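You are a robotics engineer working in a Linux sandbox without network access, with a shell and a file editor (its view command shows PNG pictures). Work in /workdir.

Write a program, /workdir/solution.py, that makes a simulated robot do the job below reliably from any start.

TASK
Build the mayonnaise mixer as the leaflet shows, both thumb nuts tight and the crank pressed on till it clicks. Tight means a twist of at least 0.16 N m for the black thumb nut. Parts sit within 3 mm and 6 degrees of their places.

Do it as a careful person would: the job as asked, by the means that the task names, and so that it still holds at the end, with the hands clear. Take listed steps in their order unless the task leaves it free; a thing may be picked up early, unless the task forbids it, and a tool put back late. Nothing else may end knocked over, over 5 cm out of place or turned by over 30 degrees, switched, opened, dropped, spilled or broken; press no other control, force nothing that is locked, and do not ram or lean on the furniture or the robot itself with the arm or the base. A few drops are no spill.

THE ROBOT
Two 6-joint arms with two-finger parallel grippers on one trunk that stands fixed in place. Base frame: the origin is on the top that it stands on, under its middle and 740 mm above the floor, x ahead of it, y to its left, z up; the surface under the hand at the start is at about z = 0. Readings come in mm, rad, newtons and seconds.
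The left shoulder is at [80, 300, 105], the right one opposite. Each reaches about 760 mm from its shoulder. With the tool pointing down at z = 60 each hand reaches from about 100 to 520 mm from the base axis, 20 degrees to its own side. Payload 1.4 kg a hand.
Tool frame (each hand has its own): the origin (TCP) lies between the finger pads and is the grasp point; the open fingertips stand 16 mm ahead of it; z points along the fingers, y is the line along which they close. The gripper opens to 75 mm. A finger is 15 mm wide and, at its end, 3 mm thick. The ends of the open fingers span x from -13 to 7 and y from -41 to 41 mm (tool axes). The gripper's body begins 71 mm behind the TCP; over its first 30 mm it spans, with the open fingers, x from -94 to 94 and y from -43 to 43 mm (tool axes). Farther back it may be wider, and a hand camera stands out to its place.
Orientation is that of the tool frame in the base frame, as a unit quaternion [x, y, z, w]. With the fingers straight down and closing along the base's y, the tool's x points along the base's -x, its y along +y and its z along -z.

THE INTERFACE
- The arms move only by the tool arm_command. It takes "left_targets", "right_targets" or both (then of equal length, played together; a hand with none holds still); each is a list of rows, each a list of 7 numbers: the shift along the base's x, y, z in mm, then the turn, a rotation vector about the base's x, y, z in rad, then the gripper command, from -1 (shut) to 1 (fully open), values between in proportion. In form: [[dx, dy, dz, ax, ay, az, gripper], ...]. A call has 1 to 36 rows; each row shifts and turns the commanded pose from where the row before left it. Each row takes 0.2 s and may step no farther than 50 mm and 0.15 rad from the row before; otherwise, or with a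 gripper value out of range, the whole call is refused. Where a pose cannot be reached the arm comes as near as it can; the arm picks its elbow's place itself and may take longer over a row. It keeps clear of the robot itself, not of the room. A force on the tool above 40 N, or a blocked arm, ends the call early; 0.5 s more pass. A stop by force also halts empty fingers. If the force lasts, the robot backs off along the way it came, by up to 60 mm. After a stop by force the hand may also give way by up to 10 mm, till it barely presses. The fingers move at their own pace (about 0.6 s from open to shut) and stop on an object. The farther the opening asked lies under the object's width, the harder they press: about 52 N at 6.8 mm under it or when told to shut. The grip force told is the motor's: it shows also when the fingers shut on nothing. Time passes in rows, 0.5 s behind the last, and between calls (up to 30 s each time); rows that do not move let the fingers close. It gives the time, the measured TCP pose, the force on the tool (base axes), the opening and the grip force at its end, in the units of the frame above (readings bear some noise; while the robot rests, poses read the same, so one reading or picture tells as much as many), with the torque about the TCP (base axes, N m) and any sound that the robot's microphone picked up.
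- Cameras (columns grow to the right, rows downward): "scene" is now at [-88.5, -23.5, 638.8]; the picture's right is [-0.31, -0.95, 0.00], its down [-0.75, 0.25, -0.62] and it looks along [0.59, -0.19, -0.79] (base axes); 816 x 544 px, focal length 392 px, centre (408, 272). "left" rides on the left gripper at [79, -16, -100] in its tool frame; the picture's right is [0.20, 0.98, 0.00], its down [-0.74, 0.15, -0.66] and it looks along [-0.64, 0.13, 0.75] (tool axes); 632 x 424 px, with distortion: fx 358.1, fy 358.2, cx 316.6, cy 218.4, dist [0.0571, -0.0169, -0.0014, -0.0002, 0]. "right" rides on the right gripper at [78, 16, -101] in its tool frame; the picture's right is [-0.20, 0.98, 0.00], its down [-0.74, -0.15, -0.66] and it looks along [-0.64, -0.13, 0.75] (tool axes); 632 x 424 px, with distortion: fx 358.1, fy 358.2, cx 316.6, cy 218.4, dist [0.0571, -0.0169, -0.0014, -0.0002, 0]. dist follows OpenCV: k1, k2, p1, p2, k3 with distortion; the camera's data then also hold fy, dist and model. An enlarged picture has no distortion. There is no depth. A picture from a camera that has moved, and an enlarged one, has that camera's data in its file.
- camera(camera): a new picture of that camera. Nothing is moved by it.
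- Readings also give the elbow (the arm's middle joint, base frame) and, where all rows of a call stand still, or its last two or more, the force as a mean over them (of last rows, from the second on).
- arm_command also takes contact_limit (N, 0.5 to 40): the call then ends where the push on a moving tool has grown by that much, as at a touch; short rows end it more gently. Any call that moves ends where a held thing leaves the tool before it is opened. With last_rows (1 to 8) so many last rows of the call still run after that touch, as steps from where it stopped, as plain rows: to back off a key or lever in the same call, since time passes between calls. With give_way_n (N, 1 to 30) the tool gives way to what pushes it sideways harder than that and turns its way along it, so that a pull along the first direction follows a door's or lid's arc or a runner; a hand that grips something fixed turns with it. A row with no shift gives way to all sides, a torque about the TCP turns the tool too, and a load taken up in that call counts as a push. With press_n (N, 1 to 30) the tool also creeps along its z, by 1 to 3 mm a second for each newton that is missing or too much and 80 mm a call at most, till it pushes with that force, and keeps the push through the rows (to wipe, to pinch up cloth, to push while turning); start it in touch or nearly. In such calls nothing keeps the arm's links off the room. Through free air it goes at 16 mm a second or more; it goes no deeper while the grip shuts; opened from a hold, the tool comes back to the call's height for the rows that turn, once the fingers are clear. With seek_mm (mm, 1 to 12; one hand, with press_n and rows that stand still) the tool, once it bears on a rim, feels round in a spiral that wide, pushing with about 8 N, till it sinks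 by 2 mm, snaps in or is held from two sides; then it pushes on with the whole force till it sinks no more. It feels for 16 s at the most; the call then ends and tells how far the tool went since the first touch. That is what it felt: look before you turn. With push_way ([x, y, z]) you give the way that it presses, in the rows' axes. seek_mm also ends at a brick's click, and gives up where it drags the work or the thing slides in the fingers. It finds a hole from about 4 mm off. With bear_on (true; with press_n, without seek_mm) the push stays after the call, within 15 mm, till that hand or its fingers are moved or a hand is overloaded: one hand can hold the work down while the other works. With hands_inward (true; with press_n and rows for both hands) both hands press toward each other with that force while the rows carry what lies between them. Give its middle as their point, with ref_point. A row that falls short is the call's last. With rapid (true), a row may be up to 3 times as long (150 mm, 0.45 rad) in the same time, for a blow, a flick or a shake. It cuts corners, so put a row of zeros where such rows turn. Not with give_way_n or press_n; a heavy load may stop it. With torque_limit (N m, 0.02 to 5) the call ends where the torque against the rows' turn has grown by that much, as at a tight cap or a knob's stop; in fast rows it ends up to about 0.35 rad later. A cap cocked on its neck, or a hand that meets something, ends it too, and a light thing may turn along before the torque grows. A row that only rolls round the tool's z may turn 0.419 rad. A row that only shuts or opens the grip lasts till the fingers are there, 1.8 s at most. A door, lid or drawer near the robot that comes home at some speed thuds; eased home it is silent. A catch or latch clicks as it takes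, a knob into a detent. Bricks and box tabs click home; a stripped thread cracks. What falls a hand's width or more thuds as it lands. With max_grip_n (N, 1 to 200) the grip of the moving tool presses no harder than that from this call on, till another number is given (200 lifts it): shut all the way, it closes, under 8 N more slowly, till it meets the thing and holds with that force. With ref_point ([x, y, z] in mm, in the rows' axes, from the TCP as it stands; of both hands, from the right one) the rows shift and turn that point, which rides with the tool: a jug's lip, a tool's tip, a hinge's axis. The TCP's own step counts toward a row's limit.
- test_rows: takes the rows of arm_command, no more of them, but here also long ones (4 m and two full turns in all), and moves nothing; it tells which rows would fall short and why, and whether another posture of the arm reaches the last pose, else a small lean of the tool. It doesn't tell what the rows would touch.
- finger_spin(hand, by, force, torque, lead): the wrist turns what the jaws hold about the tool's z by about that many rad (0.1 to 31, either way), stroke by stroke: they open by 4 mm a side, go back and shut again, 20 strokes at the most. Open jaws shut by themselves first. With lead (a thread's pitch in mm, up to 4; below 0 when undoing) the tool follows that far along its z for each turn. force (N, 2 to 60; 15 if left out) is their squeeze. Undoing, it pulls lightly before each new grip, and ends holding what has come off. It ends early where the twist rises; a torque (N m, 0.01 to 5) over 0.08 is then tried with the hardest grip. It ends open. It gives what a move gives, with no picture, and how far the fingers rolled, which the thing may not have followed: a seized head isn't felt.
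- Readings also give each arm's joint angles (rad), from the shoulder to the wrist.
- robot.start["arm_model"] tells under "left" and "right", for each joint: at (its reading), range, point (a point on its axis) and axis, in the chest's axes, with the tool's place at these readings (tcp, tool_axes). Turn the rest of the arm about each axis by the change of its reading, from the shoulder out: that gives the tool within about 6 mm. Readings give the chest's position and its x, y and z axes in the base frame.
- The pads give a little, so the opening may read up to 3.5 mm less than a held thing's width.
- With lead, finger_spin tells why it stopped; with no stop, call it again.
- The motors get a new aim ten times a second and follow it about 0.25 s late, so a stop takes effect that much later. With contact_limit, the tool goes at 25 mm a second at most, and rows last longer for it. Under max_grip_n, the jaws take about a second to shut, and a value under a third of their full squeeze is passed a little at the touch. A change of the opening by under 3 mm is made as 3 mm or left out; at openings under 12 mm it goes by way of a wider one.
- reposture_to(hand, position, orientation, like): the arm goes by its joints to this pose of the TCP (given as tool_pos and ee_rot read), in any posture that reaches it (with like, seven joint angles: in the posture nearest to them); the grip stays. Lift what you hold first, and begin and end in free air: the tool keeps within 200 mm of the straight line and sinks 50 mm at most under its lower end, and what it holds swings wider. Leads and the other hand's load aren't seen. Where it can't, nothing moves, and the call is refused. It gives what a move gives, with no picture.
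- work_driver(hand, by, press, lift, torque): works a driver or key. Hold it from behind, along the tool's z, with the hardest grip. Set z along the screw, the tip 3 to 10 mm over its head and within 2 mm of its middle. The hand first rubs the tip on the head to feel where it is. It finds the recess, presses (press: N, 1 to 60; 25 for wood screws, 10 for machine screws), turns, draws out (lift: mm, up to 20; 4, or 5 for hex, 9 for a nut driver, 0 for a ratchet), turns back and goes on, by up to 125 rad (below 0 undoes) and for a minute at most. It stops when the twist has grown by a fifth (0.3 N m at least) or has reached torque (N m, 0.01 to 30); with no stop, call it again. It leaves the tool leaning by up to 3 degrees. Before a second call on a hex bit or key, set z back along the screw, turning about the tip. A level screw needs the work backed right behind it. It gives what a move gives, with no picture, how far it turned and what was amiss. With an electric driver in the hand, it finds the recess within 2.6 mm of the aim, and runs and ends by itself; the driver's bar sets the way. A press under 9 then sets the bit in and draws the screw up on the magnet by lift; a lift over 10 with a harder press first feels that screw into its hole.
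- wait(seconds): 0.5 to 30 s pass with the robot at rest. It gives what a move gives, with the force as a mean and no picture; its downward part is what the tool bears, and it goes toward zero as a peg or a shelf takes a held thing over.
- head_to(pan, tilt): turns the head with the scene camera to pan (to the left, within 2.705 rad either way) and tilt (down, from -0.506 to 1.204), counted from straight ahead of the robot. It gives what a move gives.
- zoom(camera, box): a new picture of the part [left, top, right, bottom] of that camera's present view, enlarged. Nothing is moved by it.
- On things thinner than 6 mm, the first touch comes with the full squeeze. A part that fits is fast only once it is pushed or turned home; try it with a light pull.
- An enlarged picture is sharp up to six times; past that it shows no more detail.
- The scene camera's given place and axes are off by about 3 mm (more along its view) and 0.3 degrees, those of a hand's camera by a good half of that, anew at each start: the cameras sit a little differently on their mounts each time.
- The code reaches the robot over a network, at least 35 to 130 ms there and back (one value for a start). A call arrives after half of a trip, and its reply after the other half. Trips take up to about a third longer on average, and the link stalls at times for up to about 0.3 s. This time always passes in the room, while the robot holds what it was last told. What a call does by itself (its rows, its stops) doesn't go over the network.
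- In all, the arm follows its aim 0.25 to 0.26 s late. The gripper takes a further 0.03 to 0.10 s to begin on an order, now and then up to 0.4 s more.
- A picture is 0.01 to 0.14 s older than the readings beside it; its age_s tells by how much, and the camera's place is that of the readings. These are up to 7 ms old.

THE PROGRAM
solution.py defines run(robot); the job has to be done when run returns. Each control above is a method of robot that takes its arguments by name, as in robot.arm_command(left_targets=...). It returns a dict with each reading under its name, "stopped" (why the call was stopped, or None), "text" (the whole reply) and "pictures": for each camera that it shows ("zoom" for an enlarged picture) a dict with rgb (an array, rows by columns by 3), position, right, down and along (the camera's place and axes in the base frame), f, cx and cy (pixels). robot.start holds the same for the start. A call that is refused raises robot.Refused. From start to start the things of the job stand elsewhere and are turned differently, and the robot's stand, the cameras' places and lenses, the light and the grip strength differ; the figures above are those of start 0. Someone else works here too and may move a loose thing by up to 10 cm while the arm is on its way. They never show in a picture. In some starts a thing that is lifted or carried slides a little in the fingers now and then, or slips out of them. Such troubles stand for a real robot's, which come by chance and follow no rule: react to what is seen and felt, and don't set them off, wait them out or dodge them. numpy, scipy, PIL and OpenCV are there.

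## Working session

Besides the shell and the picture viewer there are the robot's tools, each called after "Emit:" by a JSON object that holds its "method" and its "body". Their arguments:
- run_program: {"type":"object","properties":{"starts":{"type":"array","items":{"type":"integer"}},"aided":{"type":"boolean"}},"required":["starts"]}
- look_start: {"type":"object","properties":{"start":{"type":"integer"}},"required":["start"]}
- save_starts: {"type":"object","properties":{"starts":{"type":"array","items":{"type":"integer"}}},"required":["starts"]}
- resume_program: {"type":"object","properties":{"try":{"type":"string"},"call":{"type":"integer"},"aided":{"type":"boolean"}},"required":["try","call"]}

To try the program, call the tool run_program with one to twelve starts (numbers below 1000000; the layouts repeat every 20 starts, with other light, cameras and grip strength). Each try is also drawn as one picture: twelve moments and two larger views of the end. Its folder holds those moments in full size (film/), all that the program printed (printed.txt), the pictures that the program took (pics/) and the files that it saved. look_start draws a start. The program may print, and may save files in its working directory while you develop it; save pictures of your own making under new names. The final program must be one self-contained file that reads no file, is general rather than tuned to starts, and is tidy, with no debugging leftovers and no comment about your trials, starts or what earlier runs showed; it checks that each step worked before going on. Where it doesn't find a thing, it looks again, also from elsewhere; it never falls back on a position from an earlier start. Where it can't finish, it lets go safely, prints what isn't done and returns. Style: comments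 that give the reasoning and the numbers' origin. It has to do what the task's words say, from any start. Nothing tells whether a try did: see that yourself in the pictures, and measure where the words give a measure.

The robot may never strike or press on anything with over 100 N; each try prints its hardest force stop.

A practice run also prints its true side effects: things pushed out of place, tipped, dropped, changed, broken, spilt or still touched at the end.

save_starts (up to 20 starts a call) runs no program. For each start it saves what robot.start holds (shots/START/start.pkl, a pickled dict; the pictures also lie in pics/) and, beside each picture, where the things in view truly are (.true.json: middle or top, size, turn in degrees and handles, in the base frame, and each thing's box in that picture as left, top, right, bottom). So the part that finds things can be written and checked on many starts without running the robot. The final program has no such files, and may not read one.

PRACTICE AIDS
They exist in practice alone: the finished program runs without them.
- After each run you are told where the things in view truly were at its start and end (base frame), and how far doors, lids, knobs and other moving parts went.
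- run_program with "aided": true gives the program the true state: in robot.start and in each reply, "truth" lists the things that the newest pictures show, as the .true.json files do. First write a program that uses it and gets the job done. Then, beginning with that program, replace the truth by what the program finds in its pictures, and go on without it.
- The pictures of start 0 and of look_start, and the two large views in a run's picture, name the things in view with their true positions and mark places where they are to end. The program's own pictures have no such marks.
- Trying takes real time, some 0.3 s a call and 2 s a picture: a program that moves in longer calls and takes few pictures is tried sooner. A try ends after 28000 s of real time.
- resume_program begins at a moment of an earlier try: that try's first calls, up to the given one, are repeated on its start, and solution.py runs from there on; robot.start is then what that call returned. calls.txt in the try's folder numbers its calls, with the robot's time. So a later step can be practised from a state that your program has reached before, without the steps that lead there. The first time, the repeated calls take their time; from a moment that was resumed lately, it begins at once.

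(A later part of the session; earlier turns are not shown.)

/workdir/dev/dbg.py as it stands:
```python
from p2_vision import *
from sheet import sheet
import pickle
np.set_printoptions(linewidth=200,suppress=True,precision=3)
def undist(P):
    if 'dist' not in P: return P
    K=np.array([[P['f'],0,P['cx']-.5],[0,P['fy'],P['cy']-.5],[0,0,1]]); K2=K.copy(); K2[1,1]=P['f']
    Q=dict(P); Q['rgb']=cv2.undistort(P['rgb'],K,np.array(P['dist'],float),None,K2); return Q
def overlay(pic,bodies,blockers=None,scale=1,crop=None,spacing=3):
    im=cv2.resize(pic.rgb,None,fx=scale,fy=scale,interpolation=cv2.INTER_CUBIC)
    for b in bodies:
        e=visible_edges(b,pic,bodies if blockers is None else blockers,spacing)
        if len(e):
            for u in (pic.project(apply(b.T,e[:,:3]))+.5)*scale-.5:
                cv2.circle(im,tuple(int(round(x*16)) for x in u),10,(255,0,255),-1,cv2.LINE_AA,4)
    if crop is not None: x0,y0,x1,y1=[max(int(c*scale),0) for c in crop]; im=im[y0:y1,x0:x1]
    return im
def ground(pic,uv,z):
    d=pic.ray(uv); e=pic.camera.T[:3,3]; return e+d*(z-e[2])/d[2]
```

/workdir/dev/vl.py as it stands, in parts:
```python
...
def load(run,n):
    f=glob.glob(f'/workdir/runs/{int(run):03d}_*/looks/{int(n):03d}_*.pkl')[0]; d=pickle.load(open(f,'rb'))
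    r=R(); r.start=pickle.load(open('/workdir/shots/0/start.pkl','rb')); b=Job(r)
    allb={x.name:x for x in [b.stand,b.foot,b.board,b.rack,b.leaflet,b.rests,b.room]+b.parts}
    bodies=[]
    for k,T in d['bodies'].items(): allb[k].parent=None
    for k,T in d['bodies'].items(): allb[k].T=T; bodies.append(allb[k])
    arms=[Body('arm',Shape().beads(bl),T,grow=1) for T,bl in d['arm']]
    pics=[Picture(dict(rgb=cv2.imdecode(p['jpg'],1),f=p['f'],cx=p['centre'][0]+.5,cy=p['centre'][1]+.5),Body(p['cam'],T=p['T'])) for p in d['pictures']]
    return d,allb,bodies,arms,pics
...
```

```bash
cd /workdir; cut -c1-330 /tmp/m1.txt; cat > dev/brief.sh <<'E'
#!/bin/sh
# brief.sh RUN : the events of a run
grep -v "bring\|trim\|  part \[\|    look \|lower \|stroke \|lined up\|grasp \[\|opening \|tries \|SHORT" /workdir/runs/$1/printed.txt | sed 's/the commanded pose is now the measured one//; s/stopped in row . (right hand): //' | cut -c1-${2:-150}
E
chmod +x dev/brief.sh
```

```text
6 [-0.4  4.6 -3.6] OK sim 1033 calls 492 pics 266 cpu 14 crank x2 {('strap', 'put_in', 'seat'): [-2.9, 20.1], ('strap', 'put_in', 'let_go'): [-2.9, 20.1]}
7 [ 2.3 -0.1 -4.2] OK sim 1030 calls 479 pics 263 cpu 24 crank x3 {('strap', 'put_in', 'seat'): [-2.9, 24.6], ('strap', 'put_in', 'let_go'): [-2.1, 24.6], ('drip pin', 'put_in', 'seat'): [-1.5, 45.0], ('drip pin', 'put_in', 'let_go'): [-1.5, 45.0]}
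8 [-1.5 -2.6 -4.2] OK sim 1046 calls 495 pics 254 cpu 37 crank x3; [crank 21s] {}
9 [-1.7  1.  -3.1] OK sim 1056 calls 509 pics 267 cpu 20 crank x3 {}
10 [ 0.  -2.6  3.8] OK sim 1054 calls 501 pics 278 cpu 21 crank x3 {}
11 [ 1.6  2.7 -3.9] FAILED sim 898 calls 427 pics 215 cpu 111 !crank: the crank can't be taken as it lies (['put_in', 'plan_move']); !crank: the crank can't be taken as it lies (['put_in', 'plan_move']); !crank: the crank can't be taken as it lies (['put_in', 'plan_move']); !crank: the crank can't be taken as it lies (['put_in',
12 [-4.8 -4.2 -0. ] OK sim 1050 calls 498 pics 257 cpu 21 crank x3 {}
13 [ 1.1 -0.4  5. ] OK sim 1004 calls 473 pics 269 cpu 14 crank x2 {('strap', 'put_in', 'seat'): [-4.7, 18.8], ('strap', 'put_in', 'let_go'): [-4.7, 18.8]}
14 [2.  1.1 1.5] FAILED sim 889 calls 420 pics 206 cpu 109 !crank: the crank can't be taken as it lies (['put_in', 'plan_move']); !crank: the crank can't be taken as it lies (['put_in', 'plan_move']); !crank: the crank can't be taken as it lies (['put_in', 'plan_move']); !crank: the crank can't be taken as it lies (['put_in', 'p
15 [ 3.2 -5.  -3.8] OK sim 991 calls 464 pics 272 cpu 11  {}
16 [4.5 0.1 1. ] OK sim 1032 calls 475 pics 269 cpu 30 crank x3 {('strap', 'put_in', 'seat'): [-0.5, 42.8], ('strap', 'put_in', 'let_go'): [-0.5, 42.8]}
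17 [-1.4  0.1 -2. ] OK sim 1035 calls 499 pics 272 cpu 18 crank x3 {}
18 [-2.8  0.3 -4.6] OK sim 1042 calls 499 pics 266 cpu 18 crank x3 {('strap', 'put_in', 'seat'): [-0.6, 45.0], ('strap', 'put_in', 'let_go'): [-0.6, 45.0]}
19 [-3.6  2.6 -4.8] OK sim 1072 calls 509 pics 275 cpu 29 crank x4 {}
0 [-3.2  0.7  0.5] OK sim 1063 calls 506 pics 278 cpu 15 right beater x2; crank x2 {('strap', 'put_in', 'seat'): [-0.9, 43.2], ('strap', 'put_in', 'let_go'): [-0.9, 43.2]}
1 [0.9 1.8 0.2] OK sim 1068 calls 494 pics 272 cpu 32 crank x4; [crank 20s] {('strap', 'put_in', 'seat'): [-3.9, 18.3], ('strap', 'put_in', 'let_go'): [-3.9, 18.3], ('drip pin', 'put_in', 'seat'): [-0.6, 45.0], ('drip pin', 'put_in', 'let_go'): [-0.6, 45.0]}
2 [ 1.9 -2.  -0.6] OK sim 1050 calls 495 pics 284 cpu 25 crank x3 {('strap', 'put_in', 'seat'): [-4.1, 18.9], ('strap', 'put_in', 'let_go'): [-4.1, 18.9]}
3 [-2.7 -1.8  3.6] OK sim 1007 calls 475 pics 251 cpu 12 crank x2 {}
4 [-2.8 -4.9 -3. ] OK sim 1027 calls 492 pics 278 cpu 12 crank x2 {}
5 [-3.1 -0.8 -3.6] OK sim 1083 calls 515 pics 287 cpu 30 crank x4 {}
6 [-1.8  3.9 -3.9] OK sim 1040 calls 495 pics 263 cpu 13 crank x2 {}
7 [ 0.8  3.1 -0.2] OK sim 1036 calls 486 pics 272 cpu 19 crank x3 {('strap', 'put_in', 'seat'): [-2.8, 23.5], ('strap', 'put_in', 'let_go'): [-2.8, 23.5]}
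8 [0.5 4.3 2.9] OK sim 1051 calls 494 pics 275 cpu 24 crank x3 {('strap', 'put_in', 'seat'): [-3.6, 22.5], ('strap', 'put_in', 'let_go'): [-3.6, 22.5]}
9 [-4.9 -3.6  2.4] FAILED sim 360 calls 189 pics 141 cpu 7 !strap: the strap can't be taken as it lies (['put_in', 'plan_move']); !strap: the strap can't be taken as it lies (['put_in', 'plan_move']); !strap: the strap can't be taken as it lies (['put_in', 'plan_move']); !strap: the strap can't be taken as it lies (['put_in', 'p
10 [ 1.2 -4.8  0.7] OK sim 1040 calls 495 pics 275 cpu 19 crank x3 {('strap', 'put_in', 'seat'): [-3.1, 17.9], ('strap', 'put_in', 'let_go'): [-3.0, 17.9]}
11 [ 1.4 -1.8  5. ] FAILED sim 887 calls 419 pics 206 cpu 103 !crank: the crank can't be taken as it lies (['put_in', 'plan_move']); !crank: the crank can't be taken as it lies (['put_in', 'plan_move']); !crank: the crank can't be taken as it lies (['put_in', 'plan_move']); !crank: the crank can't be taken as it lies (['put_in',
12 [ 2.9 -3.3 -3.6] OK sim 1029 calls 476 pics 254 cpu 20 crank x3 {('strap', 'put_in', 'seat'): [-2.0, 23.7], ('strap', 'put_in', 'let_go'): [-2.0, 23.7]}
13 [-1.  -1.   3.4] OK sim 1028 calls 498 pics 284 cpu 12 crank x2 {('strap', 'put_in', 'seat'): [-3.9, 21.2], ('strap', 'put_in', 'let_go'): [-3.9, 21.2]}
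14 [ 4.  -0.3  3.3] FAILED sim 885 calls 416 pics 206 cpu 100 !crank: the crank can't be taken as it lies (['put_in', 'plan_move']); !crank: the crank can't be taken as it lies (['put_in', 'plan_move']); !crank: the crank can't be taken as it lies (['put_in', 'plan_move']); !crank: the crank can't be taken as it lies (['put_in',
15 [ 3.5  0.2 -4.2] OK sim 984 calls 459 pics 242 cpu 10  {}
16 [1.  1.7 4.7] OK sim 1040 calls 476 pics 251 cpu 28 crank x4 {('strap', 'put_in', 'seat'): [-3.8, 21.9], ('strap', 'put_in', 'let_go'): [-3.8, 21.9]}
17 [ 1.6 -1.6  4.1] OK sim 1015 calls 477 pics 263 cpu 17 crank x3 {('strap', 'put_in', 'seat'): [-4.1, 23.0], ('strap', 'put_in', 'let_go'): [-4.1, 23.0]}
18 [ 1.4 -3.4 -2.4] OK sim 1025 calls 480 pics 266 cpu 18 crank x3 {('strap', 'put_in', 'seat'): [-3.1, 24.7], ('strap', 'put_in', 'let_go'): [-2.0, 24.7]}
19 [ 4.9 -2.8  3.2] OK sim 1035 calls 478 pics 263 cpu 24 crank x3 {}
```

```bash
cd /workdir; dev/brief.sh 026_start1 170 | head -130
```

```text
camera [ 0.691 -0.268 -0.632 -0.001  0.001  0.001] [(np.float64(0.824429419302126), 108), (np.float64(0.7732012936840101), 109)]
{'stand': array([  0.81, 919.  ]), "stand's foot": array([  0.69, 216.  ]), 'board': array([  0.75, 321.  ]), 'rack': array([  0.75, 509.  ]), 'leaflet': array([  0.77, 9
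   bridge 1.13 [ 497. -247.   26.] 0 True
   strap 1.11 [ 423. -247.   23.] 0 True
   jar 1.13 [528.  29.  65.] 1 True
   left beater 1.04 [410. -97.  76.] 1 True
   right beater 1.03 [366.   3.  76.] 0 True
   funnel 1.05 [ 444. -524.   48.] 0 True
   large gear 1.05 [ 348. -442.   41.] 0 True
   drip pin 1.03 [ 498. -482.   50.] 0 True
   crank 1.05 [ 432. -424.   23.] 88 True
   left small gear 0.98 [ 268. -417.   20.] 0 True
   right small gear 0.6 [ 558. -294.   19.] 44 False
   right small gear 0.56 [ 206. -456.    8.] 0 True
   left thumb nut 1.06 [ 328. -522.   20.] 1 True
   right thumb nut 1.02 [ 262. -530.   20.] 1 True
left 1.040518541103221 [-0.7 -1.4  1.4 -0.9 -0.7  0.5]
right 0.9966802810289245 [-0.3 -0.4  0.6  0.5 -1.2 -3.4]
offset [ 0.2 -0.   0.   0.7 -1.  -3. ]
== jar  call 21  t 54  real 71
== jar carried  call 42  t 92  real 101
   seated [ 1.69 -0.34 -0.93 -0.01 -0.01  1.3 ] [1.96 0.01]
== bridge  call 68  t 118  real 131
== bridge carried  call 87  t 150  real 158
   seated [-0.23 -0.42 -0.31  0.    0.01  0.  ] [0.57 0.01]
== left beater  call 110  t 179  real 194
left beater: the right arm was stopped: the held thing left the tool; 
== left beater  call 123  t 198  real 209
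   left beater 1.04 [411. -97.  76.] 1 True
   right small gear 0.56 [ 206. -456.    8.] 0 True
== left beater carried  call 158  t 256  real 261
   seated [ 1.6  -0.45 -0.71  0.    0.    3.12] [1.81 0.01]
== right beater  call 205  t 316  real 322
== right beater carried  call 220  t 337  real 340
   seated [ 0.26 -0.09 -0.77  0.    0.    0.29] [0.82 0.  ]
== left small gear  call 271  t 403  real 405
== left small gear carried  call 285  t 429  real 431
   seated [ 0.   -0.15 -0.27 -0.    0.02 -1.04] [0.31 0.02]
== right small gear  call 303  t 449  real 453
   right small gear 0.56 [ 206. -456.    8.] 0 True
   right small gear 0.91 [ 206. -452.   14.] 20 True
== right small gear carried  call 346  t 532  real 531
   seated [ 0.02 -0.21 -0.14  0.03  0.    2.91] [0.25 0.01]
== large gear  call 365  t 550  real 557
== large gear carried  call 379  t 575  real 581
   seated [-0.06 -0.24 -0.73  0.03  0.01  2.09] [0.78 0.02]
== strap  call 396  t 593  real 601
== strap carried  call 411  t 619  real 624
   seated [ 0.17 -0.3  -0.81  0.   -0.   -0.  ] [0.88 0.  ]
== left thumb nut  call 444  t 654  real 661
== left thumb nut carried  call 457  t 677  real 683
   seated [0.6  0.09 5.53 0.01 0.   2.86] [5.56 0.01]
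      twist 7 0.23 0.07 [2.5, -0.8, 0.5]
      twist 8 0.17 0.04 [3.4, 1.3, 1.7]
      twist 9 0.03 0.07 [0.4, 0.6, -6.3]
      twist 10 0.37 0.02 [1.5, -0.8, -4.7]
The left thumb nut took a twist of 0.37 N m.
== right thumb nut  call 573  t 961  real 1201
== right thumb nut carried  call 593  t 992  real 1235
   seated [ 0.62 -0.96  5.77 -0.    0.02  2.11] [5.88 0.02]
      twist 7 0.08 0.04 [2.3, -0.2, 1.5]
      twist 8 0.22 0.05 [2.1, -0.9, 1.1]
      twist 9 0.3 0.07 [2.2, -1.2, 1.5]
The right thumb nut took a twist of 0.30 N m.
== crank  call 714  t 1281  real 1798
== crank again  call 740  t 1328  real 1845
== crank carried  call 757  t 1352  real 1865
      push 12 1.9 [0.1, -0.1, 8.6] False
      push 20 -2.0 [1.1, 0.1, 17.4] False
      push 26 -4.6 [1.5, 0.4, 20.8] False
   SOUND ['heard: snap']
      push 31 -6.2 [0.6, 1.5, 27.4] True
   seated [-1.46  0.3   1.53 -0.02 -0.01  0.04] [2.14 0.04]
== funnel  call 785  t 1384  real 1915
== funnel carried  call 800  t 1409  real 1939
   seated [ 1.4  -0.69 -0.26 -0.01 -0.    2.36] [1.58 0.01]
== drip pin  call 820  t 1432  real 1967
== drip pin carried  call 836  t 1458  real 1989
      wriggle 12 12.6
      seek None ['the right tool went since the first touch: [-0.8, 0.1, -2.0]']
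drip pin: the drip pin isn't where it was
== drip pin  call 860  t 1508  real 2084
drip pin: something is in the hand's way
== drip pin  call 867  t 1524  real 2112
   drip pin 0.85 [ 358. -523.   18.] 87 True
drip pin: the drip pin isn't where it was
== drip pin  call 887  t 1544  real 2157
Traceback (most recent call last):
  File "solution.py", line 10, in run
    job.build()
    ~~~~~~~~~^^
  File "/workdir/dev/p9_job.py", line 411, in build
    self.free_hand()
    ~~~~~~~~~~~~~~^^
  File "/workdir/dev/p9_job.py", line 131, in free_hand
    arm.relax()
    ~~~~~~~~~^^
  File "/workdir/dev/p5_arm.py", line 156, in relax
    self.send([self.read + self.lags.mean(0)], **options)
    ~~~~~~~~~^^^^^^^^^^^^^^^^^^^^^^^^^^^^^^^^^^^^^^^^^^^^
  File "/workdir/dev/p5_arm.py", line 123, in send
    self.take(self.robot.arm_command(**{self.side + "_targets": np.array(rows[i:i + 36]).tolist()}, **options))
              ~~~~~~~~~~~~~~~~~~~~~~^^^^^^^^^^^^^^^^^^^^^^^^^^^^^^^^^^^^^^^^^^^^^^^^^^^^^^^^^^^^^^^^^^^^^^^^^^
  File "/workdir/dev/devlog.py", line 25, in call
    s.n+=1; r=f(**k); s.last=r if 'time_s' in r else s.last
              ~^^^^^
Refused: row 6 steps farther than a row can; nothing moved
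```

```bash
cd /workdir; dev/brief.sh 026_start2 170 | sed -n '20,70p'; grep -B14 -A14 "seek None" runs/026_start2/printed.txt | cut -c1-170 | head -60
```

```text
   seated [ 1.78  0.56 -0.48 -0.   -0.01  1.58] [1.92 0.01]
== bridge  call 61  t 106  real 123
bridge: the bridge isn't where it was
== bridge  call 65  t 118  real 132
   bridge 1.09 [ 481. -225.   27.] 0 True
== bridge carried  call 97  t 175  real 185
   seated [ 0.17 -0.64 -0.22  0.    0.    0.  ] [0.7 0. ]
== left beater  call 136  t 218  real 242
== left beater carried  call 151  t 238  real 260
   seated [ 0.68 -0.54 -0.67 -0.   -0.01  1.28] [1.1  0.01]
== right beater  call 223  t 335  real 352
== right beater carried  call 240  t 361  real 376
   seated [ 0.72  0.41 -0.39  0.   -0.01  0.28] [0.92 0.01]
== left small gear  call 292  t 429  real 439
== left small gear carried  call 307  t 454  real 460
   seated [ 0.77 -0.31 -0.33 -0.01  0.01  1.83] [0.89 0.01]
== right small gear  call 332  t 478  real 494
   right small gear 0.96 [ 320. -609.   17.] 32 True
== right small gear carried  call 370  t 541  real 601
   seated [ 1.31  0.89 -0.63 -0.01 -0.    2.52] [1.7  0.02]
== large gear  call 389  t 564  real 634
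== large gear carried  call 402  t 585  real 654
   seated [ 0.14  0.15 -0.3   0.02 -0.    2.09] [0.37 0.  ]
== strap  call 423  t 607  real 679
== strap carried  call 442  t 634  real 704
      seek None ['the right tool went since the first touch: [0.2, 0.1, -0.4]']
      height 2.3
   seated [ 0.63 -1.02 -0.06 -0.   -0.03  0.  ] [1.2  0.03]
== left thumb nut  call 495  t 707  real 812
left thumb nut: something is in the hand's way
== left thumb nut  call 500  t 720  real 821
left thumb nut: something is in the hand's way
== left thumb nut  call 522  t 746  real 841
left thumb nut: something is in the hand's way
== left thumb nut  call 544  t 771  real 865
left thumb nut: something is in the hand's way
== left thumb nut  call 565  t 796  real 889
left thumb nut: something is in the hand's way
== left thumb nut  call 586  t 820  real 914
left thumb nut: something is in the hand's way
== end  call 607  t 844  real 943
LEFT ['left thumb nut', 'right thumb nut', 'crank', 'funnel', 'drip pin']
      part [0.2 0.2 0.4] [ 0.2 -0.2  0.1] at [ 302.4 -260.2  193. ]
    lined up? [-0.3  0.3  0.9] [ 0.  -0.  -0.2]
      trim [-0.3  0.3  0.9] [ 0.  -0.  -0.2]
      lower 19.7 [-0.7  1.3] [2.2, 0.0, 0.9]
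      lower 18.2 [-0.4 -0.4] [2.0, -1.8, 1.0]
      lower 17.3 [-0.4  0.7] [2.4, -0.3, 1.1]
      lower 16.7 [-0.2 -0. ] [2.3, -1.0, 2.3]
      lower 9.3 [-0.5  0.1] [2.5, -0.9, 1.5]
      lower 6.2 [-0.8  0.1] [0.7, -0.8, 3.7]
      lower 2.5 [-0.2 -0.6] [0.5, -0.4, 3.9]
      lower 3.0 [-0.7  0.9] [1.4, 0.0, 2.6]
      lower 1.8 [0.1 0.2] [1.3, -1.5, 4.1]
      lower 2.0 [-0.3  0.3] [1.0, -1.7, 3.1]
      lower 1.5 [0.1 1. ] [1.7, -2.5, 4.8]
      seek None ['the right tool went since the first touch: [0.2, 0.1, -0.4]']
    look 62 sure 1.03 hand [-1.1  1.2  2. ] offset [-1.  -0.6 -0.   2.  -1.6 -2.9] {'strap': 0.98, 'stand': 0.85}
      part [-1.2  1.5  2.6] [ 1.4 -1.1  0.4] at [ 302.2 -260.7  173.2]
      height 2.3
   SHORT [-0.004 -0.022 -0.067  0.076 -0.04  -0.011] ["right joints allow a turn about the tool's z of: [0.698, -3.665]"]
      tries [0.76, 0.91]
    look 63 sure 0.95 hand [ 0.8 -1.5 -2.2] offset [-1.2 -0.2  0.1  1.8 -1.5 -3.1] {'strap': 0.92, 'stand': 0.85}
      part [ 0.2 -0.4 -3. ] [-0.  14.3 -0.1] at [ 303.2 -260.9  170.9]
   seated [ 0.63 -1.02 -0.06 -0.   -0.03  0.  ] [1.2  0.03]
== left thumb nut  call 495  t 707  real 812
   grasp [-4. -1. 21.] [ 0.38  0.09 -0.92] q [-0.31  0.24  1.93  0.63  1.37 -0.54]
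   SHORT [ 0.023  0.004 -0.047  0.103  0.036  0.002] ["right joints allow a turn about the tool's z of: [2.793, -1.571]"]
    look 64 sure 0.97 hand [0.5 4.3 0.7] offset [-0.5 -0.3  0.1  2.1 -1.2 -2.4] {'left thumb nut': 1.15, 'stand': -1.0}
      part [-0.8 -0.2  0.1] [0.1 0.  0. ] at [ 418.9 -404.    20. ]
      bring [-9.9  8.3 13. ] [0.4 3.4 0.7]
```

```bash
cd /workdir; grep -B28 -A8 "seek None" runs/026_start1/printed.txt | cut -c1-170 | head -60; python - <<'E'
import pickle
t=pickle.load(open('runs/026_start1/truth.pkl','rb'))
last={}
for n in sorted(t):
    for x in t[n]:
        if x['name'] in('drip pin','oil funnel','mixer stand','mixer crank','mixer bridge'):
            k=(tuple(x['centre']),x['yaw'],x['tilt'])
            p=last.get(x['name'])
            if p is None or max(abs(a-b) for a,b in zip(p[0],k[0]))>(1.5 if 'stand' in x['name'] or 'bridge' in x['name'] else .5):
                if 'stand' in x['name'] or n>780: print(n,x['name'],k)
                last[x['name']]=k
E
```

```text
      trim [ 0.  -0.2 -0.5] [-0.   0.  -0.1]
   opening 14.3 16 56.5
    look 114 sure 1.09 hand [-0.4 -0.3 -0.4] offset [-0.6 -1.   1.5  0.3 -0.5 -3.7] {'drip pin': 1.19, 'stand': -1.0}
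      part [-1.4 -0.5 -1.3] [-0.5 -0.2 -0.1] at [ 497.1 -481.    93.4]
    look 115 sure 1.07 hand [-0.7  1.   3.3] offset [ 0.1 -0.6  0.3  1.  -0.1 -3.7] {'drip pin': 0.81, 'funnel': 0.97, 'stand': 1.0}
      part [-0.  1.  3.] [-0.  -0.1  0.4] at [ 267.2 -237.   262. ]
== drip pin carried  call 836  t 1458  real 1989
      bring [ -1.4  -0.9 -19.9] [-0.2  0.6 -0. ]
      bring [-0.3  0.8  0.5] [-0.1 -0.3 -0.1]
      trim [-0.3  0.8  0.5] [-0.1 -0.3 -0.1]
    look 116 sure 1.07 hand [ 0.7  0.3 -0.6] offset [ 0.3 -0.5  0.5  0.8  0.1 -3.6] {'drip pin': 0.8, 'funnel': 0.98, 'stand': 1.05}
      part [ 0.8  0.2 -0.7] [-0.  0. -0.] at [ 267.2 -238.6  241.3]
    lined up? [-1.1  0.6  1.2] [-0.1 -0.3 -0. ]
      trim [-1.1  0.6  1.2] [-0.1 -0.3 -0. ]
      trim [-0.7  0.4  1.8] [-0.1 -0.4 -0.2]
      lower 47.4 [-0.9 -0.1] [1.8, -0.3, 2.9]
      lower 44.6 [-1.2 -0.6] [1.6, -0.1, 2.4]
      lower 35.8 [-1.1  1.2] [-0.3, 1.2, 2.1]
      lower 27.5 [-1.1  0.3] [1.3, 0.3, 0.9]
      lower 18.8 [-1.   0.4] [1.0, 0.6, 2.1]
      lower 12.4 [-0.3  0.8] [1.0, -0.2, 4.1]
      lower 12.3 [0.5 0.8] [-2.1, -1.1, 7.4]
      lower 11.7 [0.8 1.4] [-2.2, -0.5, 8.3]
      wriggle 12 12.6
      lower 12.6 [1.4 1.1] [-2.3, -0.4, 7.9]
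      lower 11.3 [1.4 0.6] [-1.4, -2.2, 7.9]
      lower 11.7 [0.3 0.8] [-2.3, -1.7, 7.5]
      lower 11.3 [0.9 0.9] [-3.0, -1.6, 6.8]
      seek None ['the right tool went since the first touch: [-0.8, 0.1, -2.0]']
    look 117 sure 1.03 hand [-1.   0.7  2.8] offset [ 0.1 -1.4  0.7  0.3 -0.3 -3.3] {'drip pin': 0.51, 'funnel': 0.98, 'stand': 1.01}
      part [-0.4  1.6  3.2] [ 1.2 -0.9  0.3] at [ 270.3 -237.7  203.6]
drip pin: the drip pin isn't where it was
== drip pin  call 860  t 1508  real 2084
      tries [0.5, 0.75, 0.86]
    look 118 sure 0.99 hand [0.  0.8 0.3] offset [ 0.9 -1.4  0.7  0.2  0.5 -3. ] {'drip pin': 0.95, 'stand': -1.0}
      part [-7.9 -1.   1.2] [-2.7 11.3  0.4] at [ 270.7 -239.   203. ]
   SHORT [ 0.037 -0.096  0.078 -0.179 -0.018  0.048] ["right joints allow a turn about the tool's z of: [2.094, -1.92]"]
18 mixer stand ((305.0, -255.0, 100.0), -90.0, 0)
794 oil funnel ((448.0, -524.0, 64.0), 116.0, 0)
796 oil funnel ((272.0, -236.0, 215.0), 154.0, 1)
800 oil funnel ((272.0, -236.0, 214.0), 154.0, 1)
801 oil funnel ((266.0, -236.0, 201.0), 154.0, 0)
809 oil funnel ((267.0, -235.0, 198.0), 153.0, 0)
810 oil funnel ((267.0, -235.0, 195.0), 153.0, 0)
811 oil funnel ((267.0, -235.0, 188.0), 153.0, 0)
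812 oil funnel ((267.0, -235.0, 182.0), 153.0, 0)
813 oil funnel ((267.0, -236.0, 179.0), 154.0, 1)
815 oil funnel ((267.0, -236.0, 178.0), 154.0, 0)
830 drip pin ((500.0, -479.0, 93.0), -90.0, 1)
832 drip pin ((268.0, -235.0, 262.0), -60.0, 1)
837 drip pin ((268.0, -236.0, 242.0), -60.0, 0)
842 drip pin ((268.0, -235.0, 237.0), -60.0, 0)
843 drip pin ((268.0, -235.0, 235.0), -60.0, 0)
844 drip pin ((268.0, -236.0, 226.0), -60.0, 0)
845 drip pin ((268.0, -236.0, 217.0), -60.0, 0)
846 drip pin ((268.0, -236.0, 209.0), -60.0, 0)
847 drip pin ((267.0, -236.0, 203.0), -60.0, 1)
848 drip pin ((266.0, -236.0, 203.0), -60.0, 2)
849 drip pin ((265.0, -237.0, 203.0), -60.0, 4)
853 oil funnel ((267.0, -236.0, 179.0), 154.0, 1)
853 drip pin ((264.0, -237.0, 203.0), -61.0, 7)
855 oil funnel ((266.0, -236.0, 179.0), 154.0, 2)
855 drip pin ((263.0, -237.0, 203.0), -61.0, 8)
862 oil funnel ((265.0, -236.0, 179.0), 154.0, 4)
862 drip pin ((263.0, -238.0, 203.0), -64.0, 4)
864 mixer bridge ((317.0, -260.0, 154.0), -96.0, 0)
864 oil funnel ((291.0, -237.0, 178.0), 156.0, 0)
864 drip pin ((440.0, -483.0, 53.0), -101.0, 38)
864 mixer crank ((338.0, -300.0, 215.0), 28.0, 0)
864 mixer stand ((327.0, -261.0, 100.0), -96.0, 0)
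866 drip pin ((433.0, -475.0, 41.0), -100.0, 43)
868 drip pin ((431.0, -475.0, 33.0), -102.0, 62)
869 drip pin ((420.0, -474.0, 19.0), -108.0, 87)
870 drip pin ((419.0, -476.0, 18.0), -107.0, 86)
872 drip pin ((359.0, -522.0, 19.0), -34.0, 86)
```

```bash
cd /workdir/dev; ls ../runs/026_start1/looks | tail -14; sed -i "s#glob.glob(f'/workdir/runs/{int(run):03d}_\*/looks#glob.glob(f'/workdir/runs/{run if \"_\" in str(run) else \"%03d_*\"%int(run)}/looks#" vl.py; python vl.py 026_start1 115,116,117 3 620 raw
```

```text
108_funnel.pkl
109_funnel_bridge.pkl
110_funnel_bridge.pkl
111_funnel_bridge.pkl
112_drip_pin.pkl
113_drip_pin.pkl
114_drip_pin.pkl
115_drip_pin_funnel.pkl
116_drip_pin_funnel.pkl
117_drip_pin_funnel.pkl
118_drip_pin.pkl
119_drip_pin.pkl
120_stock.pkl
121_drip_pin.pkl
```

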